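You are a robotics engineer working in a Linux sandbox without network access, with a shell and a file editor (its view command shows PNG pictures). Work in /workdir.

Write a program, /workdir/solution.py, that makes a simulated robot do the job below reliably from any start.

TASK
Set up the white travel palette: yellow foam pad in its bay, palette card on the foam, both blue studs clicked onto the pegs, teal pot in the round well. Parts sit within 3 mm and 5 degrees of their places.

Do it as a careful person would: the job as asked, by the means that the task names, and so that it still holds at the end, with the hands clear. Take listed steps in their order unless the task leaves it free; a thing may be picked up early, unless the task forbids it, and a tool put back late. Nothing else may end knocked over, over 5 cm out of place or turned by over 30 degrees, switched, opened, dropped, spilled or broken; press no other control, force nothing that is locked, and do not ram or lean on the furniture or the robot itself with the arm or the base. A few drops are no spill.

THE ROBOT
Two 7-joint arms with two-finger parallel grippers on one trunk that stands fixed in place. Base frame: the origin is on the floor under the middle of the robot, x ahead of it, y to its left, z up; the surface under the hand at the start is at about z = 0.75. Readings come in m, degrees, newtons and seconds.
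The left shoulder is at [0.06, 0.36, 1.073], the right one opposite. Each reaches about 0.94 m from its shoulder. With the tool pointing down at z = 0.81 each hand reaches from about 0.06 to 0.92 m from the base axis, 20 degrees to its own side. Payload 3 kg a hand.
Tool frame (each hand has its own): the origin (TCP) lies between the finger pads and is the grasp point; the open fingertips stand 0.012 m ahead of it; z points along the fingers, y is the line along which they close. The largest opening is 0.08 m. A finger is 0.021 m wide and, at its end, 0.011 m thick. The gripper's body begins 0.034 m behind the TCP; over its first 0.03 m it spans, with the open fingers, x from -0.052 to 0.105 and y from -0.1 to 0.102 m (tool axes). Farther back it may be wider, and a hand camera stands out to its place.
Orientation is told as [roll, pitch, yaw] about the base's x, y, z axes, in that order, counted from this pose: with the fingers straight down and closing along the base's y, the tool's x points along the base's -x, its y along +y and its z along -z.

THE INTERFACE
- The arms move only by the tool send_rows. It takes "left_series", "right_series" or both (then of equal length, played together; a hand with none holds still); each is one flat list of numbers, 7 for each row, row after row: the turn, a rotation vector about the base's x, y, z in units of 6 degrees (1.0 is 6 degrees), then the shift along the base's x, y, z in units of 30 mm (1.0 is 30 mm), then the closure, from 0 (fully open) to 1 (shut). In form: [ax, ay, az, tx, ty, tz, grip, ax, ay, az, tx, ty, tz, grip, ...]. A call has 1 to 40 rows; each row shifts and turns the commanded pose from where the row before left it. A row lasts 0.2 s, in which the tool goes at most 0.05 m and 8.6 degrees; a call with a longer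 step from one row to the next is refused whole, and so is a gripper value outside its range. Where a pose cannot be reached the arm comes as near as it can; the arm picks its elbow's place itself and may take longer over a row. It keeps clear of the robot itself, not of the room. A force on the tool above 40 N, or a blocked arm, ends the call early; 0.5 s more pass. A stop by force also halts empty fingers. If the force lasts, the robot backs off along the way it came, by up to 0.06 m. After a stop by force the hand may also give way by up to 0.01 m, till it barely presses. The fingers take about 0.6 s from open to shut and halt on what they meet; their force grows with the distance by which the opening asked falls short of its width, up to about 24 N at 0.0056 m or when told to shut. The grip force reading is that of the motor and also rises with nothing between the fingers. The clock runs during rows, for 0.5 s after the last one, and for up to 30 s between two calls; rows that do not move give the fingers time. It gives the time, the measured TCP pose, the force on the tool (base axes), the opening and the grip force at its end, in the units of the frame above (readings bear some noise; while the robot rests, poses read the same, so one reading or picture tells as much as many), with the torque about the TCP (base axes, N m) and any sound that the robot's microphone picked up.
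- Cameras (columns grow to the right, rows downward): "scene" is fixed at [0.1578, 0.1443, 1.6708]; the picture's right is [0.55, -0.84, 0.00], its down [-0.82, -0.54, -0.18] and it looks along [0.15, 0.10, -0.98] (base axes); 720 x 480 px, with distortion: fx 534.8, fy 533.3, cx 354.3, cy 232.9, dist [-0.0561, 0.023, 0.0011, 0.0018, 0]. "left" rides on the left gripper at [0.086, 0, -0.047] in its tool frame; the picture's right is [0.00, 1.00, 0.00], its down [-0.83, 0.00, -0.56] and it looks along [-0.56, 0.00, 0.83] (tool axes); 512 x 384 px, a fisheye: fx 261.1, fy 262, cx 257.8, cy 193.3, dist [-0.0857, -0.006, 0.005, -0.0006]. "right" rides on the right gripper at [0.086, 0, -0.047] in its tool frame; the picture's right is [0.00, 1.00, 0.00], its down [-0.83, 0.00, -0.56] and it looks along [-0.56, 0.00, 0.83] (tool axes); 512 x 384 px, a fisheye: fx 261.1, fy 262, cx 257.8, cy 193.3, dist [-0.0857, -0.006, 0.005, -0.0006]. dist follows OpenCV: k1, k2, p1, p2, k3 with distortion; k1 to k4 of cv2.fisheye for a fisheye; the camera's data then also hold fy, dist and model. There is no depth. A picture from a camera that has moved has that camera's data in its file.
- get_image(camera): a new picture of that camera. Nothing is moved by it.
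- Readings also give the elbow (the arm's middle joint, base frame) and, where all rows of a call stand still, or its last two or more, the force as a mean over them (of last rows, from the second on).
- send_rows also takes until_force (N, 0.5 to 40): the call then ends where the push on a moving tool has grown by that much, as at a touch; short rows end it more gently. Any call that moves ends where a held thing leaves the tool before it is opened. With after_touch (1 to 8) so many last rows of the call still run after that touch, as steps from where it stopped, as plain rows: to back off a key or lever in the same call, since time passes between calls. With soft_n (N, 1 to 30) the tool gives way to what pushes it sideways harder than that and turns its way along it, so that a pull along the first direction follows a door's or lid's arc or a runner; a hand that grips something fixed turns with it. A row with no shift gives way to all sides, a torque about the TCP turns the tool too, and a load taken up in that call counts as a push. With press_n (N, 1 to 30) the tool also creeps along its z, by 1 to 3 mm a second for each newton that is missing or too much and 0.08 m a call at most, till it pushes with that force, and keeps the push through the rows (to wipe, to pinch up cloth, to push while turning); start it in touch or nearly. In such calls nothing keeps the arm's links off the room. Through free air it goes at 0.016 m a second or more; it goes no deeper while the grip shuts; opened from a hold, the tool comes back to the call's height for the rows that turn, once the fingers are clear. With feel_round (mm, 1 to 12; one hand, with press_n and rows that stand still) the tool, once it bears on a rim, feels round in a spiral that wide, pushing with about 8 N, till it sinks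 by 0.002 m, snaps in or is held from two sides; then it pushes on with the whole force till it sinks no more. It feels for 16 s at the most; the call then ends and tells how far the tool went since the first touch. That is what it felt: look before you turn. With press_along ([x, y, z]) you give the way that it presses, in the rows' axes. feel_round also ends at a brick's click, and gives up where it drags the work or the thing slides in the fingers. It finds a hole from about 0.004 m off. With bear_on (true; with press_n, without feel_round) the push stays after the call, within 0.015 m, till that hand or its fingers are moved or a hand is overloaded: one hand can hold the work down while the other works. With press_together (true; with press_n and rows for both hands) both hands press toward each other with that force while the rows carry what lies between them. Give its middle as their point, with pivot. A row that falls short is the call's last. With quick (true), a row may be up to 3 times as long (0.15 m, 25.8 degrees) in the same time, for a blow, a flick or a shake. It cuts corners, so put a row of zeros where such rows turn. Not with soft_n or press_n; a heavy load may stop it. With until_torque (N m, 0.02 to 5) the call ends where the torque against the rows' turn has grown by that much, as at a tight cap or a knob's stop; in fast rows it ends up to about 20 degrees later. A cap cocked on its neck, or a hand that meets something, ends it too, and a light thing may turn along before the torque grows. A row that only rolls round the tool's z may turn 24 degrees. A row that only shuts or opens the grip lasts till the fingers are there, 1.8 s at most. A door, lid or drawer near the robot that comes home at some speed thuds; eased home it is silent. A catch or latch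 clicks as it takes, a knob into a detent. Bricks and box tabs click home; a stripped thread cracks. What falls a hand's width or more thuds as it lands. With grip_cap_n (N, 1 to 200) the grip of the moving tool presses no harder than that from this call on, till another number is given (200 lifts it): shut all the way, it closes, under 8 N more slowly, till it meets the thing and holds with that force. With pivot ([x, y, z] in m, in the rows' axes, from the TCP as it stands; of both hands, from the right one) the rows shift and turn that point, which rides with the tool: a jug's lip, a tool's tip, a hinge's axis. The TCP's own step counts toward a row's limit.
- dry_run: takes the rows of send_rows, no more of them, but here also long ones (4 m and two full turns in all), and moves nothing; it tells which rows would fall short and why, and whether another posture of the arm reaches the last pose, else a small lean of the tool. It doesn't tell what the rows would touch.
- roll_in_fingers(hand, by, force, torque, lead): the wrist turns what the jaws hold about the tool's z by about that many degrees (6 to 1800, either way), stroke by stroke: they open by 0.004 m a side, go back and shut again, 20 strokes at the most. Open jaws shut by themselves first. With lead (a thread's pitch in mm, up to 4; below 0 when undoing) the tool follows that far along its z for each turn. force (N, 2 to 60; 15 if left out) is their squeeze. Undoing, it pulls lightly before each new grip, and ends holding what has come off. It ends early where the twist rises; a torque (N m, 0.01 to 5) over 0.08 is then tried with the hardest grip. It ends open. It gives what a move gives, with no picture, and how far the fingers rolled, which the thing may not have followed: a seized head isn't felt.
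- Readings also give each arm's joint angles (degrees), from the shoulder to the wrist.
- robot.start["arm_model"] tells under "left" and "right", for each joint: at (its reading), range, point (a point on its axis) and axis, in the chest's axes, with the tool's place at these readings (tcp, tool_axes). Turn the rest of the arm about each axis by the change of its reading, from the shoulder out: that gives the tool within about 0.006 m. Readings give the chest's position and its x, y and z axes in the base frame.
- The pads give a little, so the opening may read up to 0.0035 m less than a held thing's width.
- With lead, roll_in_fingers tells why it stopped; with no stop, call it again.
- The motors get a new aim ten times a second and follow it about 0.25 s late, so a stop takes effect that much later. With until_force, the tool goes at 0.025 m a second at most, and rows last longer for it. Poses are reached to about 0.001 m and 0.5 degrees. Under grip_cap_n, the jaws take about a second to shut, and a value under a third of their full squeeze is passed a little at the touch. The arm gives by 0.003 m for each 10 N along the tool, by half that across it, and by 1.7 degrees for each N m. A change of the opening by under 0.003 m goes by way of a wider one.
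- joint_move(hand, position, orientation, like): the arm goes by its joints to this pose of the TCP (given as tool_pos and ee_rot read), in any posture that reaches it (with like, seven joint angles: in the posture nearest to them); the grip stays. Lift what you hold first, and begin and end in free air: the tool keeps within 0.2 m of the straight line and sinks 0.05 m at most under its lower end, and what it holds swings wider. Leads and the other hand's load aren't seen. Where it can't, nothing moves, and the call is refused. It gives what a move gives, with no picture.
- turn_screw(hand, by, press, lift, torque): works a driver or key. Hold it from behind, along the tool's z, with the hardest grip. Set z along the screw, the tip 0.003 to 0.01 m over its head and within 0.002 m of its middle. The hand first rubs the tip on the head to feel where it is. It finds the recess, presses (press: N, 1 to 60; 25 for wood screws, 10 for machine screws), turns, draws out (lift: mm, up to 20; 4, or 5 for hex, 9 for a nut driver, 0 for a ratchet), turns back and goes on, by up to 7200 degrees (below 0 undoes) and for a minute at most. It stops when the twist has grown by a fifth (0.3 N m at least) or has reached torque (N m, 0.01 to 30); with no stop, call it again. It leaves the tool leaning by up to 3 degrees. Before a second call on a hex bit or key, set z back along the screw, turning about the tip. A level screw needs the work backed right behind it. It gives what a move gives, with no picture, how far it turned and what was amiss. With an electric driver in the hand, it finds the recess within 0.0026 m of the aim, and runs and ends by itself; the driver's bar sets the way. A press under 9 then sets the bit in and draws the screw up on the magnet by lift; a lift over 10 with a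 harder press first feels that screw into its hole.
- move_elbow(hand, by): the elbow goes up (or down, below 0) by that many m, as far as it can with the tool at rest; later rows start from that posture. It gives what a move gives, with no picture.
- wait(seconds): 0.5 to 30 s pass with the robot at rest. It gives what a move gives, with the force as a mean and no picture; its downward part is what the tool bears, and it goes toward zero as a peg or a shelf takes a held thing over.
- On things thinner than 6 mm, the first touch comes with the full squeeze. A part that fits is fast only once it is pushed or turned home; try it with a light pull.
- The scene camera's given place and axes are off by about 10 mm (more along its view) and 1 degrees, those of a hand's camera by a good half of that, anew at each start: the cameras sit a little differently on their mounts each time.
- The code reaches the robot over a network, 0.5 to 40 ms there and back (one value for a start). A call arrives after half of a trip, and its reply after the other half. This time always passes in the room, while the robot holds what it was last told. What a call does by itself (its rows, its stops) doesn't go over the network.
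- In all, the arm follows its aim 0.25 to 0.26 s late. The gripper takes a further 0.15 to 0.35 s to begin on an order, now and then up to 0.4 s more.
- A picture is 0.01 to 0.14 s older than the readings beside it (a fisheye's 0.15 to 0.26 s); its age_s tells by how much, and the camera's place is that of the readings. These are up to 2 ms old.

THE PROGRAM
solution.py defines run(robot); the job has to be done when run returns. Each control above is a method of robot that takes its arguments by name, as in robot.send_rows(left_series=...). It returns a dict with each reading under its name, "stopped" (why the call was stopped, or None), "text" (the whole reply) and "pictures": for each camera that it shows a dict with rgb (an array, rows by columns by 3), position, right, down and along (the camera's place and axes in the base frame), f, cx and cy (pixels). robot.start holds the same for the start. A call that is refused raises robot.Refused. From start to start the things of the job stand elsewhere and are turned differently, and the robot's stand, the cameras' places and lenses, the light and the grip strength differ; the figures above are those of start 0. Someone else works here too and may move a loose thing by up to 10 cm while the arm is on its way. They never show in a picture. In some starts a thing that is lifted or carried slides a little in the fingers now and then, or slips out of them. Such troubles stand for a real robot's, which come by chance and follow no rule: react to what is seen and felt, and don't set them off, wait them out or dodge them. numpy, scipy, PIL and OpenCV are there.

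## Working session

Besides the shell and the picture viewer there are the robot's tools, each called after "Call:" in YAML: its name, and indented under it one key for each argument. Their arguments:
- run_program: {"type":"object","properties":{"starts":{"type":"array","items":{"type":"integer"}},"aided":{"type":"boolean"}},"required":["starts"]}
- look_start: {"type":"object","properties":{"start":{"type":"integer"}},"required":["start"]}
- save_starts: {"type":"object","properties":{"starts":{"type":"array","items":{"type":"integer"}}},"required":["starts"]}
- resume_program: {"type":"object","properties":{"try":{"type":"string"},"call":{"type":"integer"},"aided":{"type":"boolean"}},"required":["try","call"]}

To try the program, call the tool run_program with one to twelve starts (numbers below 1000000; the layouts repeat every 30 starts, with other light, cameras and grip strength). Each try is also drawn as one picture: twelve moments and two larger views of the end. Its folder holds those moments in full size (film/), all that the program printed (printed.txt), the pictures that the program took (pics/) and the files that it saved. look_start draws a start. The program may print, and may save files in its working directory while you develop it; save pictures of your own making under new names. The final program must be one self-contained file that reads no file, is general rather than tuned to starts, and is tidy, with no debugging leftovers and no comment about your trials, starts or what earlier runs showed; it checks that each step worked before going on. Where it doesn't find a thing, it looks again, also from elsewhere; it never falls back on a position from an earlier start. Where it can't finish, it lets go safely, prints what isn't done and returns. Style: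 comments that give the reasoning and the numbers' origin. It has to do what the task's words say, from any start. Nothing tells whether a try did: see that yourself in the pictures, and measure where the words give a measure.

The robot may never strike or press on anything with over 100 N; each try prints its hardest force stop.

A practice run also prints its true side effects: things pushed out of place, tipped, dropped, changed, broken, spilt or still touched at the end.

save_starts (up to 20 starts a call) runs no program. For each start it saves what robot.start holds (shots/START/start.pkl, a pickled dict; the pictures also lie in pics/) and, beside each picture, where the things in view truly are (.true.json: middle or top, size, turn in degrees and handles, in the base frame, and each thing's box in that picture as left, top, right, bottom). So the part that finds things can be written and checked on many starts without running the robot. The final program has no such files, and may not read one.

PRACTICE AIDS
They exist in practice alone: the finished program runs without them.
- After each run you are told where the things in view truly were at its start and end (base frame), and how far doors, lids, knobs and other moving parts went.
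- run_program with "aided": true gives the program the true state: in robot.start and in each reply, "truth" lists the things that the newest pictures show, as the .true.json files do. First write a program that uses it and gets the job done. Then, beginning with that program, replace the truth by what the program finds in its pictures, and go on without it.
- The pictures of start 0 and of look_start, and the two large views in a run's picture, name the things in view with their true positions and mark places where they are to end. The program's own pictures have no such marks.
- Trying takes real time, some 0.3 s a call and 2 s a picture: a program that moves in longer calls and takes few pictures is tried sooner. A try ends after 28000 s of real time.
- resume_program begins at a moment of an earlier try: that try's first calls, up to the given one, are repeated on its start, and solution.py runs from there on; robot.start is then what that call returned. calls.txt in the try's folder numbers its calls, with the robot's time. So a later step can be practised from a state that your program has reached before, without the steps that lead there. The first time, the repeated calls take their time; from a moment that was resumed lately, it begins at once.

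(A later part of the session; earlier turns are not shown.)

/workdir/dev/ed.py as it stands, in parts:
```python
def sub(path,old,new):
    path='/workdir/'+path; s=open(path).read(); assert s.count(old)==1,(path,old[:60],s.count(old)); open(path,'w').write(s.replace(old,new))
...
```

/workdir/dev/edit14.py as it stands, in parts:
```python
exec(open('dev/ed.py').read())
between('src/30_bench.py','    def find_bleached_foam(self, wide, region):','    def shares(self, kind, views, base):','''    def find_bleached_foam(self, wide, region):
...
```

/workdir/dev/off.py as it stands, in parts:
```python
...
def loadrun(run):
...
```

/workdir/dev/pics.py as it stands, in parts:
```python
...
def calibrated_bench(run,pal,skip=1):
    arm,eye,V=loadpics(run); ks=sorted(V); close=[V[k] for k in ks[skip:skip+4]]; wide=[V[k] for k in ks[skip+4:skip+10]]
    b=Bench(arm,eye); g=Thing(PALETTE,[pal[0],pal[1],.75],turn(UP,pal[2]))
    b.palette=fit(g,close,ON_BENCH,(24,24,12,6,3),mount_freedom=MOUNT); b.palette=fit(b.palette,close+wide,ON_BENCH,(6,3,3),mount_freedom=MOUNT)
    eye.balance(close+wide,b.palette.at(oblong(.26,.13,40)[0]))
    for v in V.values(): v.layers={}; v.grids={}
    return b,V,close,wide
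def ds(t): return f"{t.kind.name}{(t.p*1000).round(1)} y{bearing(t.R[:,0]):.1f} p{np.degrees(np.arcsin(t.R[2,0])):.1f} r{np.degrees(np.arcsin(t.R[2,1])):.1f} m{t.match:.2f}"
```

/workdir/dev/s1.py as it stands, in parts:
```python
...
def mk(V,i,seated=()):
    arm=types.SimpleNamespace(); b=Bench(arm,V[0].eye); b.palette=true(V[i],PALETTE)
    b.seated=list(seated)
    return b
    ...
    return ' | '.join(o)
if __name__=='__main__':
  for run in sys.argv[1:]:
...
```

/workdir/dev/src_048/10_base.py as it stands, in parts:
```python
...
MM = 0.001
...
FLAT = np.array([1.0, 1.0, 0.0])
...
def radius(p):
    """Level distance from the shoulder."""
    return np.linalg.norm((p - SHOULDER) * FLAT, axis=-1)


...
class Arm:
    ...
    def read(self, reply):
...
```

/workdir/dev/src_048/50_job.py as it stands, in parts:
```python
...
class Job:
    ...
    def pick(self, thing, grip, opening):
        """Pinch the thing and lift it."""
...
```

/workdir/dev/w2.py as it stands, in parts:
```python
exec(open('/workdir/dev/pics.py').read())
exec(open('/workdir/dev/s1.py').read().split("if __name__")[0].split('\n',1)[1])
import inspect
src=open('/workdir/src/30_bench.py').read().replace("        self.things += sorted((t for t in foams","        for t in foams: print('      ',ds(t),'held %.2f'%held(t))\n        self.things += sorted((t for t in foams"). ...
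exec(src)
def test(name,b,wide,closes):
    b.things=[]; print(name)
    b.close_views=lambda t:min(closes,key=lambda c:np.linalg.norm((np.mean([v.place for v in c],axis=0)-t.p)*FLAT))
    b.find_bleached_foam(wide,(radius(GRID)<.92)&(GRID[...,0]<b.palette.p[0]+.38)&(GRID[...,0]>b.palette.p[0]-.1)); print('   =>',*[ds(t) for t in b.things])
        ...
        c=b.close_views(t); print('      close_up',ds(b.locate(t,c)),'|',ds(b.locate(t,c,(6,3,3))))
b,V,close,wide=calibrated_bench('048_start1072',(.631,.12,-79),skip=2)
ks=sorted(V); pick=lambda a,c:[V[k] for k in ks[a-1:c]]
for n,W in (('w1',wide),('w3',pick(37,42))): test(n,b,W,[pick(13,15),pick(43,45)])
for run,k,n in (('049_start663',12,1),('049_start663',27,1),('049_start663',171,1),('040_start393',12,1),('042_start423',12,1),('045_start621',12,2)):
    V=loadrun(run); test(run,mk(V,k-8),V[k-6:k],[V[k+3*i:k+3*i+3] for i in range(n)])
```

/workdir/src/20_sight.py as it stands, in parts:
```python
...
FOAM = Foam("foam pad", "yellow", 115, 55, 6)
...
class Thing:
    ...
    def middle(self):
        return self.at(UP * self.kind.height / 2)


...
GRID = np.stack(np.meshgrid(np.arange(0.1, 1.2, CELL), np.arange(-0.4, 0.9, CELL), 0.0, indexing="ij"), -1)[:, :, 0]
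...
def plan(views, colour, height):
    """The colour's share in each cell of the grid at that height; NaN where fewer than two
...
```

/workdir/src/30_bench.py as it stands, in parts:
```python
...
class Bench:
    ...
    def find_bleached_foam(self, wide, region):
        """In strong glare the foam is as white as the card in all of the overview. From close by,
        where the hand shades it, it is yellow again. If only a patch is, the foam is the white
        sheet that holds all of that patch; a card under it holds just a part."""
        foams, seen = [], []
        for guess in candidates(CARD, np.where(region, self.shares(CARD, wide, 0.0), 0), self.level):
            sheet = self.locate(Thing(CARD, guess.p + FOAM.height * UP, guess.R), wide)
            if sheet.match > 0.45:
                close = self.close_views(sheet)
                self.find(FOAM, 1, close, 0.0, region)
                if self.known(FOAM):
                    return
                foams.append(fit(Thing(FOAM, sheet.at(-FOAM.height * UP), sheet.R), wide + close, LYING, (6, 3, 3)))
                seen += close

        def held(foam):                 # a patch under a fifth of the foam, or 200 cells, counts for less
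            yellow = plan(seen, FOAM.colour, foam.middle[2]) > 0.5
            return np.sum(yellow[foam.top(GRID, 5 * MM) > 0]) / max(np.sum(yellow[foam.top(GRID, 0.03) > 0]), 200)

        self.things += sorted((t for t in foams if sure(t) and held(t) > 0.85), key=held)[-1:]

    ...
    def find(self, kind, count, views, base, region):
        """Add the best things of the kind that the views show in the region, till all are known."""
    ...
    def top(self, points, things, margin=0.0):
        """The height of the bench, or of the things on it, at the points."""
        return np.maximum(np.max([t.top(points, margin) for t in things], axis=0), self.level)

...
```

```bash
cd /workdir && cat src/40_grip.py
```

```text
# ---------------------------------------------------------------- choosing a grip

def body_points():
    """The gripper's body in the tool frame: its face, the wall behind, the box on that wall,
    and the camera's lowest edges. They lie close enough for a peg not to slip between them."""
    wall, box = turn([0, 1, 0], 90), lattice(0.024, 0.04, 8 * MM)
    camera = [(x * MM, y * MM, z * MM) for x, z in ((80, -58), (99, -46), (118, -70)) for y in range(-20, 21, 8)]
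    return np.vstack([lattice(0.06, 0.204, 8.5 * MM) - 0.034 * UP,
                      lattice(0.016, 0.204, 8.5 * MM) @ wall - [0.03, 0, 0.05],
                      box - [0.04, 0, 0.04], box @ wall - [0.052, 0, 0.052], camera])


BODY = body_points()


def hand_points(opening, width):
    """The gripper's underside in the tool frame, with the fingers anywhere between the two gaps."""
    across = np.linspace(-FINGER / 2, FINGER / 2, 5)
    profile = [(y, TIP) for y in np.linspace(width / 2 + 1.5 * MM, opening / 2 + 11 * MM, 6)]
    profile += [(opening / 2 + y * MM, z * MM) for y, z in ((15, 2), (20, -8), (26, -20))]
    return np.vstack([[(x, side * y, z) for x in across for side in (-1, 1) for y, z in profile], BODY])


# The bite is how far the fingertips reach below a part's top: (wanted, least) in mm. The foam
# and the stud stand out past the tips, to enter the bay and to go home on the peg first; the
# pot is held above the 8.5 mm that sink into the well.
BITE = {FOAM: (4.5, 2.5), CARD: (2.0, 0.45), STUD: (11.5, 6), POT: (16, 9)}
PAD = 17.5 * MM                         # the pads' length
# With the tips on the bench, the hand can pitch this far before its camera or its back touches.
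PITCH = (-28, 44)


def pitch_of(up):
    """The hand's pitch, camera upward, at which this direction of the tool frame is vertical."""
    return np.degrees(np.arctan2(up[0], -up[2]))


def sheet_grips(thing):
    """Ways to pinch a sheet across its width: cost, TCP, tool axes, the direction in which the
    grip can be made shallower, its bite, and the most bite at which both edges are on the pads."""
    kind = thing.kind
    for frame in (thing.R, thing.R @ turn(UP, 180)):
        level_roll = -np.degrees(np.arctan2(frame[2, 1], frame[2, 2]))
        level_pitch = np.degrees(np.arcsin(frame[2, 0]))
        for roll, pitch in product({level_roll, *range(-15, 16, 3)}, {level_pitch, *range(-35, 36, 5)}):
            rolled = frame @ turn([1, 0, 0], roll)
            R = rolled @ turn([0, 1, 0], pitch) @ DOWN
            spread = kind.width * abs(np.sin(np.radians(roll)))     # between the two edges, along the pads
            corner = FINGER / 2 * abs(np.sin(np.radians(pitch)))
            bite = BITE[kind][0] * MM
            p = thing.at(UP * kind.height) - rolled[:, 2] * (spread / 2 + bite - TIP * np.cos(np.radians(pitch)))
            most = PAD + corner - spread + (0.5 if kind is FOAM else -1.5) * MM
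            for s in np.arange(-44, 45, 4) * MM if slope(R[:, 2]) < 37 else ():
                cost = abs(s) / 0.03 + abs(roll) / 5 + abs(pitch) / 8
                yield cost, p + s * frame[:, 0], R, rolled[:, 2], bite + corner, most


def cup_grips(thing):
    """The same for a round part, pinched across its axis. One that has tumbled is best taken
    with the hand pitched toward its axis, so that pitching back stands it up."""
    kind, axis = thing.kind, thing.R[:, 2]
    level = unit(np.cross(UP + [1e-6, 0, 0], axis))
    bite = BITE[kind][0] * MM
    # A part on its side touches the pads only along its middle, so the tips go deeper.
    beyond = bite - kind.height / 2 + 7 * MM * np.hypot(*axis[:2])
    for closing in (turn(axis, yaw) @ level for yaw in np.arange(0, 360, 7.5)):
        up = unit(UP - closing * closing[2])
        for pitch in range(PITCH[0], PITCH[1] + 1, 4) if abs(closing[2]) < 0.2 else ():
            R = turn(closing, pitch) @ np.c_[np.cross(up, closing), closing, -up]
            aslant = pitch_of(axis @ R)
            cost = abs(aslant) / 8 + abs(aslant - np.clip(aslant, *PITCH)) / 4 + abs(closing[2]) * 5
            for s in (0, -3 * MM, 3 * MM, -5 * MM, 5 * MM):
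                yield cost + abs(s) / 0.004, thing.middle + R @ [s, 0, beyond - TIP], R, up, bite, bite + MM


def choose_grip(bench, thing, failed):
    """The best way to pinch the thing: (tool pose, opening), or None.

    Square grips at the middle come first. Where the fingers have no room for that or the arm
    no reach, the grip may move along the part, pitch about the closing line, or roll. Last
    come grips with too little bite: they miss a sheet half sunk in the bay, but push it in."""
    kind = thing.kind
    best, best_cost = None, np.inf
    grips = cup_grips(thing) if kind.is_round else sheet_grips(thing)
    for base, p, R, up, bite, most in sorted(grips, key=lambda grip: grip[0]):
        if base >= best_cost:
            break
        for gap in (6 * MM, 3 * MM) if reachable(p, R, SWUNG) else ():
            opening = kind.width + 2 * gap
            hand = p + hand_points(opening, kind.width * (1 if kind.is_round else abs(R[:, 1] @ thing.R[:, 1]))) @ R.T
            way_in = np.vstack([hand - back * R[:, 2] for back in (0, 0.006, 0.014, 0.025)])
            lift = max(-bench.clearance(way_in, but=thing), 0) / up[2]
            tool = Thing(None, p + lift * up, R)
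            cost = (base + 3 * lift / bite + 8 * (bite - lift < BITE[kind][1] * MM) + 0.5 * (gap < 4 * MM)
                    + slope(R[:, 2]) / 40 + awkwardness(tool))
            for old in failed:          # a grip like one that failed is likely to fail too
                cost += 3 * ramp(np.linalg.norm(tool.p - old.p) / 0.012 + np.linalg.norm(R - old.R) / 0.3, 1.5, 0)
            if cost < best_cost and (3 if kind.is_round else -1.2) * MM < bite - lift < most:
                best, best_cost = (tool, opening), cost
    return best


def reaching(p, R):
    """R, leaned as far as it takes to reach p and 5 cm above it."""
    leans = [leaning(p, R, lean) for lean in (0, 10, 20, 30)]
    return next((R for R in leans if stretch(p - 0.05 * R[:, 2], R) < 0.68), leans[-1])


def choose_push(bench, thing):
    """How to push a leaning sheet off its prop: the tool pose behind its upper edge, as low as
    the tips can pass, and the stroke. That ends at the sheet's middle, which is past the prop.
    None if the tips would pass over the edge."""
    slide = Thing(None, thing.p, turn(UP, bearing(thing.R[:, 2])))      # its x points downhill
    face = thing.at(lattice(thing.kind.length, thing.kind.width, 0.05) + UP * thing.kind.height)
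    back = 4 * MM - slide.local(face)[:, 0].min()
    R = reaching(max(thing.p, slide.at([-back - FINGER / 2, 0, 0]), key=radius), bench.easiest(slide))
    stroke = (back + 2 * MM) * slide.R[:, 0]
    hand = (hand_points(0.02, 0.02) - TIP * UP) @ R.T
    swept = np.vstack([hand + share * stroke for share in np.linspace(0, 1, 9)])
    starts = [slide.at([-back - FINGER / 2, aside * MM, 0]) for aside in (0, 15, -15, 30, -30)]
    starts = [p + (0.7 * MM - bench.clearance(p + swept, thing)) * UP for p in starts]
    tips = min(starts, key=lambda p: round(p[2], 3))
    front = tips + FINGER / 2 * R[:, 0] * np.sign(R[:, 0] @ stroke)
    return (Thing(None, tips - TIP * R[:, 2], R), stroke) if face[:, 2].max() > front[2] + MM else None


def lies_flat(bench, thing):
    """On the bench, or on the 3 mm of the mat or the lid's floor."""
    return thing.p[2] < bench.level + 4.5 * MM and thing.tilt < 4


def choose_drag(bench, thing):
    """How to draw a sheet to where the fingers reach and have room beside it: the tool pose that
    presses on it, the stroke, and whether there is room at its end. The card follows only 0.6 of
    the stroke, so the tips start at its trailing side."""
    kind, flat = thing.kind, lies_flat(bench, thing)
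    lying = Thing(kind, thing.p * FLAT + (thing.p[2] if flat else bench.level) * UP, turn(UP, bearing(thing.R[:, 0])))
    R = reaching(thing.p, bench.easiest(lying.moved(HALF_TURN / 2)))
    face = thing.at(lattice(kind.length, kind.width, 5 * MM))[:, None]
    hand = hand_points(0.02, 0.02)[:, None]
    area = lattice(kind.length, kind.width + 0.04, 4 * MM)
    # Room for the sheet, and for the fingers at its middle or else at one of its ends.
    needs = [(abs(area[:, 1]) < kind.width / 2) | (abs(area[:, 0] - s) < 0.018) for s in (0, -0.04, 0.04)]
    area = lying.at(area)
    pinches = [bench.easiest(lying) @ turn([0, 1, 0], pitch) for pitch in (-20, 0, 20)]
    firm = grown(bench.bare & bench.hull, -5 * MM)

    def way(shift):
        start = np.clip(-shift @ thing.R, [-0.03, -0.012, 0], [0.03, 0.012, 0]) * flat
        press = Thing(None, thing.at(start + UP * kind.height) - TIP * R[:, 2], R)
        stroke = shift / (0.6 if kind is CARD else 0.9)
        in_the_way = np.mean([bench.clearance(face + share * shift, thing, 0) < -1.5 * MM
                              for share in np.linspace(0.1, 1, 7)])
        taken = bench.clearance(area[:, None] + shift, thing) < -1.5 * MM
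        lacks = [np.mean(taken[need]) for need in needs]
        bumps = np.mean([bench.clearance(press.at(hand) + share * stroke, thing) < -5 * MM for share in (0, 0.5, 1)])
        safe = bench.amid(area[needs[0]] + shift)
        able = (safe or firm[cell_of(thing.p + stroke)]) and reachable(press.p + stroke, R)
        too_far = ramp(min(stretch(lying.p + shift + TIP * UP, axes) for axes in pinches), 0.69, 0.79)
        # Drawn against the palette, the card slides under it and is pinned.
        harm = 300 * (in_the_way + bumps) + 20 * (not safe) + 100 * (not able)
        want = 30 * lacks[0] + 5 * (min(lacks) > 0) + 40 * too_far
        return harm + want + np.linalg.norm(shift) / 0.1, press, stroke, min(lacks) == 0

    # What a sheet is propped on may come along, and that must stay within 5 cm of its place.
    distances = (0.015, 0.03, 0.05, 0.08) if flat else (0.015,)
    ways = (way(distance * along(yaw)) for distance in distances for yaw in range(0, 360, 15))
    return min(ways, key=lambda w: w[0])[1:]


def choose_spread(bench, thing):
    """Where to open the fingers just above a flat sheet, so that they nudge aside what hems it in:
    the tool pose at which they meet the least, or None. They reach 24 mm past its edges."""
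    hand = hand_points(OPEN, 0.02)[:, None]
    ways = [(cost, Thing(None, p + (bite + 1.5 * MM) * up, R)) for cost, p, R, up, bite, _ in sheet_grips(thing)
            if cost < 4 and abs(R[2, 1]) < np.sin(np.radians(1.6)) and reachable(p, R) and lies_flat(bench, thing)]
    costs = [cost + np.sum(bench.clearance(tool.at(hand), thing) < 0) / 3 + awkwardness(tool) for cost, tool in ways]
    return ways[np.argmin(costs)][1] if ways else None


def awkwardness(tool):
    """A cost for poses near the ends of the elbow's and the last joint's ranges."""
    reach = stretch(tool.p, tool.R)
    return abs(twist(tool.p, tool.R) + 45) / 400 + ramp(reach, 0.69, 0.706) + 3 * ramp(reach, 0.24, SWUNG)
```

```bash
cd /workdir && cat src/50_job.py
```

```text
# ---------------------------------------------------------------- the job

SQUEEZE = {FOAM: 12, CARD: 10, STUD: 200, POT: 18}      # N; the stud must stand the push onto its peg
# How far the fingertips may reach below a part's underside (mm) when it is seated. They stay on
# the rim: a sheet falls the rest of the way, and lands true only from close above.
OVERHANG = {FOAM: 3, CARD: 3, STUD: -0.5, POT: -10}


class Job:
    def __init__(self, robot):
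        self.arm = Arm(robot)
        self.eye = Eye(robot, self.arm)
        self.bench = Bench(self.arm, self.eye)
        self.failed = []                # tool poses of grips that came to nothing
        self.shifts = 0                 # how often the next part has been shifted to get at it
        self.doubted = np.zeros(3)      # where the palette was when it last seemed to have moved

    @property
    def tool(self):
        return Thing(None, self.arm.p, self.arm.R)

    def missing(self):
        return [name for name in SEATS if name not in self.bench.seated]

    def loose_parts(self):
        """Those known that would do for the next step: one that lies askew on that seat, then the nearest."""
        seat = self.bench.seat(self.missing()[0])
        return sorted(self.bench.parts(seat.kind), key=lambda t: (np.linalg.norm(t.p - seat.p) > 0.03, radius(t.p)))

    def work(self):
        """Always do the first step that the palette shows to be open, so whatever goes wrong
        on the way is met by looking again."""
        self.bench.calibrate()
        for _ in range(30):
            try:
                self.advance(self.missing()[0])
            except Lost:
                self.let_go()
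                self.search()
            if not self.missing():
                return
        raise Stuck("the parts do not stay in their places")

    def search(self):
        """Look at everything anew; while the next part does not show, also from other places."""
        for ahead in (0.1, 0.17, 0.0):
            close = self.review()
            self.bench.survey(self.bench.overview(ahead), close)
            if not self.missing() or self.loose_parts():
                return
        raise Stuck("the next part is not to be found")

    def review(self):
        """Inspect the palette; gives the views. A card that lies askew on the foam is hard to pinch,
        so it is drawn into the bay, unless it needs more turning than two fingertips can give it."""
        views = self.bench.inspect()
        for _ in range(3):
            if self.bench.askew is not None and abs(self.bench.askew[2]) < 3:
                self.slide_card(self.bench.askew, -self.bench.askew)
                views = self.bench.inspect()
        return views

    def advance(self, name):
        """Pick up the part for that seat and put it there, or down again for a better grip."""
        if not self.loose_parts():
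            raise Lost
        thing = self.bench.close_up(self.loose_parts()[0])
        grip = choose_grip(self.bench, thing, self.failed)
        misses = sum(np.linalg.norm(f.p - thing.p) < 0.07 for f in self.failed)
        # If a card leans across its width, the pads pass over its low edge, so one miss is enough.
        patience = 0 if thing.kind is CARD and abs(thing.R[2, 1]) > np.sin(np.radians(10)) else 3
        if not thing.kind.is_round and (grip is None or misses > patience):
            self.failed.clear()
            self.shift(thing)
            raise Lost
        if grip is None:
            raise Stuck(f"there is no way to grip the {thing.kind.name}")
        self.pick(thing, *grip)
        if not self.ready_to_seat() or (thing.kind.is_round and thing.tilt > 12):
            self.set_down(name)
        elif self.place(name):
            if thing.kind is STUD:
                self.make_click(name)
            self.review()
        else:
            self.set_down(name)
            raise Lost

    def pick(self, thing, grip, opening):
        """Pinch the thing and lift it."""
        arm, kind = self.arm, thing.kind
        tried = any(np.linalg.norm(f.p - grip.p) < 0.02 for f in self.failed)
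        self.failed.append(grip)
        arm.jaws(opening)
        if not arm.travel(*held_off(grip.at(-0.025 * UP), grip.R, min(stretch(grip.p, grip.R), BENT))):
            raise Lost
        # It may have been moved while the arm was on its way. This one picture can err, so it
        # does not speak twice against the same place.
        freedom = 4, 4, 0, 0, 0, 0 if kind.is_round else 3
        again = fit(thing, [self.eye.look()], freedom, (10, 6, 3, 3), self.bench.screens(thing))
        plain = thing.tilt < 25 and (kind is not CARD or self.bench.palette.top(thing.p) < 0)
        if plain and not tried and (again.match < 0.4 or np.linalg.norm(again.p - thing.p) > 4 * MM):
            raise Lost
        self.pinch(thing, grip, opening)
        arm.held = thing.inside(self.tool)
        middle = arm.held.middle * [1, 0, 1]                # the fingers centre it
        if kind.is_round:                                   # and square it
            arm.held.R = turn([0, -1, 0], pitch_of(arm.held.R[:, 2])) @ DOWN
        arm.held.p += middle - arm.held.middle
        self.bench.things.remove(thing)
        self.check_hold()
        arm.rise(0.018, step=0.008)
        self.measure(self.look())
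        self.failed, self.shifts = [], 0

    def pinch(self, thing, grip, opening):
        """Close the fingers on the thing. A tip may ride over the card's thin edge, so they
        first go just 4 mm past its width: if they get there, it has not been swept aside
        and they can try again. A leaning card is better swept off its prop."""
        arm, kind = self.arm, thing.kind
        wary = kind is CARD and abs(grip.R[:, 1] @ thing.R[:, 2]) < np.sin(np.radians(6))
        cap = SQUEEZE[kind]
        for _ in range(4):
            self.reach_down(thing, grip, opening)
            caught = not wary or (arm.jaws(kind.width - 4 * MM, grip_cap_n=cap) and arm.width > kind.width - 1.5 * MM)
            if caught and arm.jaws(0, grip_cap_n=cap):
                return
            arm.jaws(opening)
            arm.move(arm.aim_p - 5 * MM * arm.aim_R[:, 2])
        raise Lost

    def reach_down(self, thing, grip, opening):
        """Bring the open fingers down beside the thing, by touch, in case they land on something."""
        arm, kind = self.arm, thing.kind
        near = grip.at(-(BITE[kind][0] + 2.5) * MM * UP)
        if arm.touch(near - arm.p) or not arm.settle(near, grip.R, 0.8 * MM):
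            raise Lost
        # The card is 0.6 mm thin; where it lies on something, the tips have to rest on that too.
        if kind is CARD and self.bench.clearance(grip.at(hand_points(opening, kind.width)), but=thing) < 0.5 * MM:
            arm.touch(grip.at(2.5 * MM * UP) - arm.p, step=1.5 * MM)
        elif not arm.touch(grip.p - arm.p):
            arm.settle(grip.p, grip.R, 0.7 * MM)
        if grip.local(arm.p)[2] < -2.5 * MM:
            raise Lost

    def shift(self, thing):
        """Where a sheet cannot be pinched as it lies, push it off its prop, or else press two
        fingertips on it and draw it into the open. If there is no way out for it, or three
        shifts have not helped, the fingers make room instead."""
        arm, bench = self.arm, self.bench
        self.shifts += 1
        push = thing.tilt > 8 and choose_push(bench, thing)
        start, stroke, frees = (*push, True) if push else choose_drag(bench, thing)
        spread = (not frees or self.shifts % 4 == 0) and choose_spread(bench, thing)
        if not (push or spread):
            self.drag(start, stroke)
        elif not self.approach(spread or start):
            return
        elif push:
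            arm.touch(start.p - arm.p)
            if arm.settle(start.p, start.R):
                arm.touch(stroke, 4)
        elif not arm.touch(spread.p - arm.p) and arm.settle(spread.p, spread.R):
            for opening in np.linspace(0.04, OPEN, 9):          # gently, so that nothing skids on
                arm.jaws(opening)

    def approach(self, tool):
        """Stop short of that pose, with the fingers 20 mm apart; False if something is in the way."""
        self.arm.jaws(0.02)
        return self.arm.travel(tool.at(-0.025 * UP), tool.R)

    def drag(self, start, stroke, yaw=0.0):
        arm = self.arm
        if self.approach(start) and arm.touch(start.p - arm.p - 0.01 * UP):
            arm.move(arm.aim_p + stroke, turn(UP, yaw) @ arm.aim_R, step=4 * MM, press_n=3)
            arm.aim_p = arm.p
            arm.rise(0.02, step=0.01)

    def slide_card(self, offset, change):
        """Both arguments are x and y (mm) and yaw in the card's seat. On the foam it lags the tips by 1 mm."""
        seat = self.bench.seat("card on the foam")
        start = Thing(None, seat.at([*offset[:2] * MM, TIP]), self.bench.easiest(seat))
        self.drag(start, seat.R[:, :2] @ (change[:2] + unit(change[:2])) * MM, change[2])

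    def check_hold(self):
        """The opening reads up to 3.5 mm under a held thing's width, less still if it is held aslant."""
        arm = self.arm
        least = arm.held.kind.width * abs(arm.held.R[1, 1]) - 5 * MM
        if not least < arm.width < arm.held.kind.width + 3 * MM or "left the tool" in str(arm.stopped):
            raise Lost

    def look(self):
        self.check_hold()
        return self.eye.look()

    def measure(self, view):
        """See how the part sits in the fingers. Its weight may make it slide down, and a sheet
        may tip. Sideways it stays as it was gripped, which is known to 0.5 mm, whereas one picture
        cannot tell a shift from a change of distance. For that reason only a clear change counts."""
        part, view.load = view.load, None
        freedom, slides = ((0, 0, 5, 0, 0, 0), (0, 7, 14)) if part.kind.is_round else ((0, 0, 3, 4, 6, 0), (0,))
        guesses = [Thing(part.kind, part.p - slide * MM * UP, part.R) for slide in slides]
        found = max((fit(guess, [view], freedom) for guess in guesses), key=lambda t: t.match)
        if found.match > (0.3 if part.kind is POT else 0.5):
            pinch = part.local(view.tool.p) * [1, 0, 0] + UP * part.kind.height / 2
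            shift = part.local(found.at(pinch)) - pinch
            shift *= abs(shift) > (2.4 if part.kind.is_round else 1.2) * MM
            askew = Rot.from_matrix(part.R.T @ found.R).as_rotvec()
            R = part.R @ Rot.from_rotvec(askew * (abs(askew) > np.radians(2.5))).as_matrix()
            part = Thing(part.kind, part.at(pinch + shift) - R @ pinch, R)
        self.arm.held, view.load = part.inside(view.tool), part

    def tool_for(self, goal):
        """The tool pose that puts the held part at the goal, but with the closing line level,
        so that neither finger touches down early, and pitched no more than the hand can."""
        held = self.arm.held
        pitch = np.clip(pitch_of(held.R[:, 2]), *PITCH)
        R = upright(bearing((goal.R @ held.R.T)[:, 1]) - 90) @ turn([0, 1, 0], pitch)
        return Thing(None, goal.middle - R @ held.middle, R)

    def underside(self):
        """Points on the held part and under the hand, in the tool frame."""
        kind = self.arm.held.kind
        face = np.vstack([lattice(kind.length, kind.width, 5 * MM), kind.outline[0]])
        face = face[kind.covers(face[:, 0], face[:, 1], MM)]
        part = self.arm.held.at(np.vstack([face, face + UP * kind.height]))
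        return np.vstack([part, hand_points(kind.width, kind.width)])

    def ready_to_seat(self):
        """Whether the part is held square enough, and close enough to the tips."""
        held = self.arm.held
        overhang = -held.local(hand_points(held.kind.width, held.kind.width))[:, 2].min()
        return overhang < OVERHANG[held.kind] * MM and abs(held.R[1, 2]) < np.sin(np.radians(4))

    def best_way(self, goal):
        """Of the turns that leave the goal the same, the one that suits the arm and has room;
        with its cost, which is over 5 if none does."""
        def cost(turned):
            tool = self.tool_for(turned)
            hand = tool.at(hand_points(goal.kind.width + 8 * MM, goal.kind.width))
            hand[:, 2] += max(self.bench.level - hand[:, 2].min(), 0)
            room = self.bench.clearance(hand) if goal.kind.is_round else 1
            swing = abs(yaw_and_lean(tool.p, tool.R)[0] - yaw_and_lean(self.arm.p, self.arm.R)[0])
            return 10 * (not reachable(tool.p, tool.R, 0.2)) + awkwardness(tool) + 6 * ramp(room, MM, -MM) + swing / 600

        yaws = range(0, 360, 15 if goal.kind.is_round else 180)
        ways = [Thing(goal.kind, goal.p, goal.R @ turn(UP, yaw)) for yaw in yaws]
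        return min(((way, cost(way)) for way in ways), key=lambda pair: pair[1])

    def carry(self, tool):
        """Take the part over to above that tool pose: low, and round the things on the bench
        rather than over them, so that it comes to no harm if it slips out."""
        arm, bench, load = self.arm, self.bench, self.underside()

        def heights(via):
            """For each pose on the way, the lowest at which the TCP could pass there."""
            way = [(arm.p, arm.R)] + arm.route(via + [(tool.p, tool.R)], 0.015)
            return -bench.clearance(np.array([p * FLAT + load @ R.T for p, R in way]), margin=8 * MM)

        floor = bench.level - (load @ tool.R.T)[:, 2].min()
        direct = arm.path(tool.p, tool.R, 0.015)
        aside = unit(np.cross(UP, tool.p - arm.p))
        detours = [(p + shift * aside, R)
                   for p, R in direct[2:-2:len(direct) // 4 + 1] for shift in np.arange(-0.12, 0.13, 0.04)]
        vias = [[]] + [[(p, R)] for p, R in detours if reachable(p, R, 0.24, 0.69) and bench.amid(p)]
        via = min(vias, key=lambda via: np.sum(1 + ((heights(via) - floor) / 0.01) ** 2))
        # The pot is the tallest loose thing, and someone may have put it in the way.
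        least = floor + (STUD if arm.held.kind is POT else POT).height + 6 * MM
        height = max(heights(via).max() + 9 * MM, least, tool.p[2] + 0.012)
        arm.travel(tool.p * FLAT + height * UP, tool.R, height, 0.03, via)
        self.check_hold()

    def set_down(self, name):
        """Lay the part on a bare place of the bench; a round one that is put down aslant tips onto
        its nearest face. If there is no room for a sheet, it comes to lie flat over its seat too."""
        arm, bench = self.arm, self.bench
        spots = (spot for spot, cost in map(self.best_way, bench.free_spots(arm.held.kind)) if cost < 5)
        for spot in islice(spots, 2):
            self.carry(self.tool_for(spot))
            self.measure(self.look())
            if self.lower() < 4 * MM:
                break
            bench.bare &= spot.top(GRID, 0.02) < 0          # something may have been put there
        else:
            if not arm.held.kind.is_round:
                self.hover(self.best_way(bench.seat(name))[0])
            self.lower()
            raise Lost                                      # how it comes to lie there has to be seen
        self.check_hold()
        bench.things.append(arm.held.carried_by(self.tool))
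        self.let_go()

    def lower(self):
        """Lower the part till it touches; gives how far above the bench that was."""
        def gap():
            return self.tool.at(self.underside())[:, 2].min() - self.bench.level

        self.arm.touch(-(gap() + 4 * MM) * UP, step=1.2 * MM)
        return gap()

    def hover(self, seat):
        """Bring the held part over its seat and see whether it has slid; False if the palette
        seems to have been moved. If it was doubted before at this very place, it has not."""
        palette = self.bench.palette
        self.carry(self.tool_for(seat))
        view = self.look()
        if seat.kind is not CARD:       # which does not show against the white rim
            self.measure(view)
        if self.bench.palette_stays(view) or np.linalg.norm(palette.p - self.doubted) < 3 * MM:
            return True
        self.doubted = palette.p
        return False

    def place(self, name):
        """Put the held part in its place in the palette and let go; False if it is still held."""
        seat, _ = self.best_way(self.bench.seat(name))
        if not self.hover(seat):
            return False
        # A stud finds its peg from about 1 mm off, and most doubt lies along the tool's x.
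        # The first miss may also come from a part that has slid, which the next picture shows.
        for offset in ((0, 0), (0, 0), (1, 0), (-1, 0), (0, 1), (0, -1), (2, 0), (-2, 0)):
            tool = self.tool_for(seat)
            tool.p += 1.4 * MM * (tool.R[:, :2] @ offset) * FLAT
            if self.push_in(tool) if seat.kind.is_round else self.lay_in(tool):
                self.bench.things.append(self.arm.held.carried_by(self.tool))
                self.let_go()
                return True
            self.arm.rise(6 * MM)
            self.measure(self.look())
        return False

    def lay_in(self, tool):
        """The bay is only 2.4 mm wider than the foam, and the arm wanders by 1 mm on its way down,
        so the last correction comes at the very place of letting go."""
        tips = tool.at(hand_points(self.arm.held.kind.width, self.arm.held.kind.width))[:, 2].min()
        rim = self.bench.palette.at(UP * PALETTE.height)[2]
        goal = tool.p + max(rim + 1.2 * MM - tips, MM) * UP
        self.arm.touch(goal + 4 * MM * UP - self.arm.p)
        self.arm.settle(goal + 4 * MM * UP, tool.R, 0.8 * MM)
        self.arm.touch(goal - self.arm.p)
        self.arm.settle(goal, tool.R, 0.4 * MM)
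        self.check_hold()
        return True

    def push_in(self, tool):
        """Line a round part up over its peg or well and lower it; True if it went home.
        One that stands on the peg's top or the well's rim is 8 mm too high."""
        arm, kind = self.arm, self.arm.held.kind
        above = tool.p + 10.5 * MM * UP
        arm.snapped = False
        arm.touch(above - arm.p)
        arm.settle(above, tool.R, 0.4 * MM)
        self.check_hold()
        # The stud snaps home at 4 N and slides in the fingers at 21 N.
        arm.touch((tool.p[2] - 7 * MM - arm.p[2]) * UP, 3 if kind is POT else 8, step=1.5 * MM)
        self.check_hold()
        return arm.snapped or arm.p[2] < tool.p[2] + 4.5 * MM

    def make_click(self, name):
        """Press a stud that went down without a click, or came off again. If that does not help,
        the card's end lies on the rim under it, and has to be drawn away first."""
        away = -np.sign(SEATS[name][1][0] - BAY_X) * np.array([2.0, 0, 0])
        for attempt in range(3):
            if self.arm.snapped:
                return
            if attempt:
                self.slide_card(np.zeros(3), away)
            self.bench.is_home(self.bench.seat(name))

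    def let_go(self):
        """Open a little, so as not to sweep anything aside, draw back, and open fully."""
        arm = self.arm
        if arm.held:
            arm.jaws(arm.held.kind.width + 8 * MM)
            arm.held = None
        least = stretch(arm.aim_p, arm.aim_R) - 3 * MM
        arm.move(*held_off(arm.aim_p - 0.03 * arm.aim_R[:, 2], arm.aim_R, least), step=0.012)
        arm.closure = 0.0
        arm.move(*held_off(arm.aim_p * FLAT + max(arm.aim_p[2], CRUISE) * UP, arm.aim_R, BENT))


def run(robot):
    park_right_arm(robot)
    job = Job(robot)
    try:
        job.work()
    except Exception as trouble:        # whatever the cause, nothing may be left in the fingers
        print(f"Not done: {', '.join(job.missing())}. Reason: {trouble!r}")
        if job.arm.held:
            job.lower()
        job.let_go()
    job.arm.rise(0.12)                  # the hand ends well clear of the work
```

```bash
cd /workdir && cat > dev/w5.py <<'EOF'
exec(open('/workdir/dev/pics.py').read())
exec(open('/workdir/dev/s1.py').read().split("if __name__")[0].split('\n',1)[1])
src=open('/workdir/src/30_bench.py').read().replace("        self.things += sorted((t for t in foams","""        for t in foams:
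            yellow = plan(seen, FOAM.colour, t.middle[2]) > 0.5
            S=lambda m:np.sum(yellow[t.top(GRID, m * MM) > 0])
            print('      ',ds(t),' '.join('%d:%d'%(m,S(m)) for m in (-5,0,5,8,10,15,30)), '|', ' '.join('%.2f'%(S(m)/max(S(30),200)) for m in (5,8,10,15)))
        self.things += sorted((t for t in foams""").replace("                self.find(FOAM, 1, close, 0.0, region)\n","")
exec(src)
def test(name,b,wide,closes):
    b.things=[]; print(name)
    b.close_views=lambda t:min(closes,key=lambda c:np.linalg.norm((np.mean([v.place for v in c],axis=0)-t.p)*FLAT))
    b.find_bleached_foam(wide,(radius(GRID)<.92)&(GRID[...,0]<b.palette.p[0]+.38)&(GRID[...,0]>b.palette.p[0]-.1)); print('   =>',*[ds(t) for t in b.things])
b,V,close,wide=calibrated_bench('048_start1072',(.631,.12,-79),skip=2)
ks=sorted(V); pick=lambda a,c:[V[k] for k in ks[a-1:c]]
for n,W in (('w1',wide),('w3',pick(37,42))): test(n,b,W,[pick(13,15),pick(43,45)])
for run,k,n in (('049_start663',12,1),('049_start663',27,1),('049_start663',171,1),('040_start393',12,1),('042_start423',12,1),('045_start621',12,2)):
    V=loadrun(run); test(run,mk(V,k-8),V[k-6:k],[V[k+3*i:k+3*i+3] for i in range(n)])
EOF
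time python3 dev/w5.py
```

```text
w1
       foam pad[732.8 388.1 757. ] y96.4 p4.5 r15.7 m0.85 -5:5 0:32 5:83 8:119 10:145 15:216 30:495 | 0.17 0.24 0.29 0.44
       foam pad[690.2 315.  758.4] y154.1 p0.0 r-17.6 m0.90 -5:565 0:705 5:825 8:883 10:913 15:953 30:985 | 0.84 0.90 0.93 0.97
       foam pad[702.4 421.5 749.1] y8.7 p-1.5 r12.1 m0.40 -5:0 0:0 5:7 8:12 10:17 15:25 30:81 | 0.04 0.06 0.09 0.12
       foam pad[732.8 388.1 757. ] y96.4 p4.5 r15.7 m0.85 -5:5 0:32 5:83 8:119 10:145 15:217 30:494 | 0.17 0.24 0.29 0.44
   =>
w3
       foam pad[690.2 315.  758.5] y154.1 p0.1 r-17.6 m0.89 -5:567 0:705 5:822 8:882 10:911 15:951 30:983 | 0.84 0.90 0.93 0.97
       foam pad[732.7 388.1 757. ] y96.4 p4.5 r15.6 m0.83 -5:5 0:32 5:84 8:120 10:146 15:219 30:495 | 0.17 0.24 0.29 0.44
   =>
049_start663
       foam pad[846.6 202.2 753.1] y29.0 p7.0 r-1.8 m0.92 -5:424 0:499 5:558 8:591 10:609 15:652 30:760 | 0.73 0.78 0.80 0.86
       foam pad[872.1 176.2 761.3] y101.2 p0.1 r-7.3 m0.84 -5:466 0:595 5:704 8:714 10:717 15:724 30:736 | 0.96 0.97 0.97 0.98
   => foam pad[872.1 176.2 761.3] y101.2 p0.1 r-7.3 m0.84
049_start663
       foam pad[846.4 202.2 752.8] y29.0 p7.0 r-2.0 m0.95 -5:422 0:501 5:568 8:602 10:621 15:666 30:779 | 0.73 0.77 0.80 0.85
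       foam pad[872.1 176.1 761.1] y101.1 p-0.0 r-7.2 m0.80 -5:478 0:611 5:721 8:739 10:744 15:755 30:769 | 0.94 0.96 0.97 0.98
   => foam pad[872.1 176.1 761.1] y101.1 p-0.0 r-7.2 m0.80
049_start663
       foam pad[802.4  85.  752. ] y168.6 p-1.7 r0.3 m1.00 -5:742 0:993 5:1119 8:1120 10:1123 15:1134 30:1187 | 0.94 0.94 0.95 0.96
       foam pad[753.4  94.9 750.7] y168.6 p-1.8 r0.1 m0.44 -5:421 0:559 5:647 8:678 10:699 15:757 30:949 | 0.68 0.71 0.74 0.80
       foam pad[835.9  78.2 751.4] y168.5 p-0.1 r1.4 m0.58 -5:583 0:764 5:901 8:930 10:952 15:1007 30:1171 | 0.77 0.79 0.81 0.86
   => foam pad[802.4  85.  752. ] y168.6 p-1.7 r0.3 m1.00
040_start393
       foam pad[846.4 202.1 752.7] y28.9 p7.3 r-1.7 m0.94 -5:433 0:534 5:619 8:665 10:688 15:745 30:872 | 0.71 0.76 0.79 0.85
       foam pad[872.  176.4 760.9] y101.3 p-0.1 r-7.8 m0.83 -5:521 0:656 5:791 8:823 10:832 15:852 30:858 | 0.92 0.96 0.97 0.99
   => foam pad[872.  176.4 760.9] y101.3 p-0.1 r-7.8 m0.83
042_start423
       foam pad[846.2 202.3 752.8] y29.0 p7.0 r-1.9 m0.85 -5:434 0:538 5:620 8:663 10:689 15:748 30:894 | 0.69 0.74 0.77 0.84
       foam pad[871.9 176.3 760.7] y101.2 p-0.0 r-7.2 m0.84 -5:570 0:726 5:841 8:858 10:865 15:892 30:933 | 0.90 0.92 0.93 0.96
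   => foam pad[871.9 176.3 760.7] y101.2 p-0.0 r-7.2 m0.84
045_start621
       foam pad[795.6 374.9 751.9] y3.5 p6.7 r-0.3 m0.98 -5:0 0:0 5:0 8:0 10:0 15:0 30:10 | 0.00 0.00 0.00 0.00
       foam pad[641.9 298.7 762.9] y157.2 p6.1 r-14.7 m0.95 -5:727 0:972 5:1156 8:1232 10:1282 15:1369 30:1504 | 0.77 0.82 0.85 0.91
       foam pad[641.9 298.7 762.9] y157.1 p6.1 r-14.7 m0.95 -5:727 0:971 5:1156 8:1232 10:1281 15:1369 30:1504 | 0.77 0.82 0.85 0.91
   =>
real	0m50.198s
user	0m45.426s
sys	0m4.082s
```

```bash
cd /workdir && cat > dev/edit15.py <<'EOF'
exec(open('dev/ed.py').read())
sub('src/30_bench.py',"""        where the hand shades it, it is yellow again. If only a patch is, the foam is the white
        sheet that holds all of that patch; a card under it holds just a part.\"\"\"""",
"""        where the hand shades it, it is yellow again. If only a patch is, the foam is the white sheet
        that holds all of it, give or take 1 cm of parallax; a card crossed under it holds up to 0.8.\"\"\"""")
sub('src/30_bench.py',"np.sum(yellow[foam.top(GRID, 5 * MM) > 0])","np.sum(yellow[foam.top(GRID, 0.01) > 0])")
sub('src/30_bench.py',"held(t) > 0.85","held(t) > 0.82")
EOF
python3 dev/edit15.py && python3 dev/w2.py 2>&1 | grep -v held; dev/build.sh dev/log.py && python3 dev/smoke.py 031_start324 2>&1 | tail -5
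```

```text
w1
   => foam pad[690.2 315.  758.4] y154.1 p0.0 r-17.6 m0.90
      close_up foam pad[690.2 315.  758.5] y154.1 p0.0 r-17.5 m0.86 | foam pad[690.3 315.  758.6] y154.1 p0.1 r-17.5 m0.86
w3
   => foam pad[690.2 315.  758.5] y154.1 p0.1 r-17.6 m0.89
      close_up foam pad[690.2 315.  758.6] y154.1 p0.1 r-17.5 m0.86 | foam pad[690.3 315.  758.6] y154.1 p0.1 r-17.5 m0.86
049_start663
   => foam pad[872.1 176.2 761.3] y101.2 p0.1 r-7.3 m0.84
      close_up foam pad[871.7 176.  767.1] y100.7 p-4.7 r-10.0 m0.45 | foam pad[872.1 176.2 761.6] y101.3 p0.0 r-7.3 m0.93
049_start663
   => foam pad[872.1 176.1 761.1] y101.1 p-0.0 r-7.2 m0.80
      close_up foam pad[871.9 175.4 767.1] y101.0 p-3.3 r-13.7 m0.42 | foam pad[872.1 176.2 761.2] y101.2 p-0.1 r-7.1 m0.95
049_start663
   => foam pad[802.4  85.  752. ] y168.6 p-1.7 r0.3 m1.00
      close_up foam pad[802.3  85.  752.4] y168.6 p-1.7 r-0.1 m1.00 | foam pad[802.3  85.  752.3] y168.6 p-1.7 r-0.1 m1.00
040_start393
   => foam pad[872.  176.4 760.9] y101.3 p-0.1 r-7.8 m0.83
      close_up foam pad[871.9 176.4 761. ] y101.3 p-0.2 r-8.0 m0.90 | foam pad[871.9 176.4 761. ] y101.3 p-0.1 r-8.0 m0.91
042_start423
   => foam pad[871.9 176.3 760.7] y101.2 p-0.0 r-7.2 m0.84
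      close_up foam pad[871.8 176.5 761. ] y101.2 p-0.3 r-7.4 m0.94 | foam pad[871.8 176.5 761. ] y101.2 p-0.2 r-7.4 m0.94
045_start621
   => foam pad[641.9 298.7 762.9] y157.2 p6.1 r-14.7 m0.95
      close_up foam pad[641.9 298.7 762.8] y157.2 p6.1 r-14.7 m0.97 | foam pad[641.9 298.7 762.8] y157.2 p6.1 r-14.8 m0.97
Not done: foam pad in its bay, card on the foam, stud on the outer peg, stud on the inner peg, pot in the well. Reason: Stuck('dev guard')
pictures 132 robot s 722.4000000000273 real s 40
```

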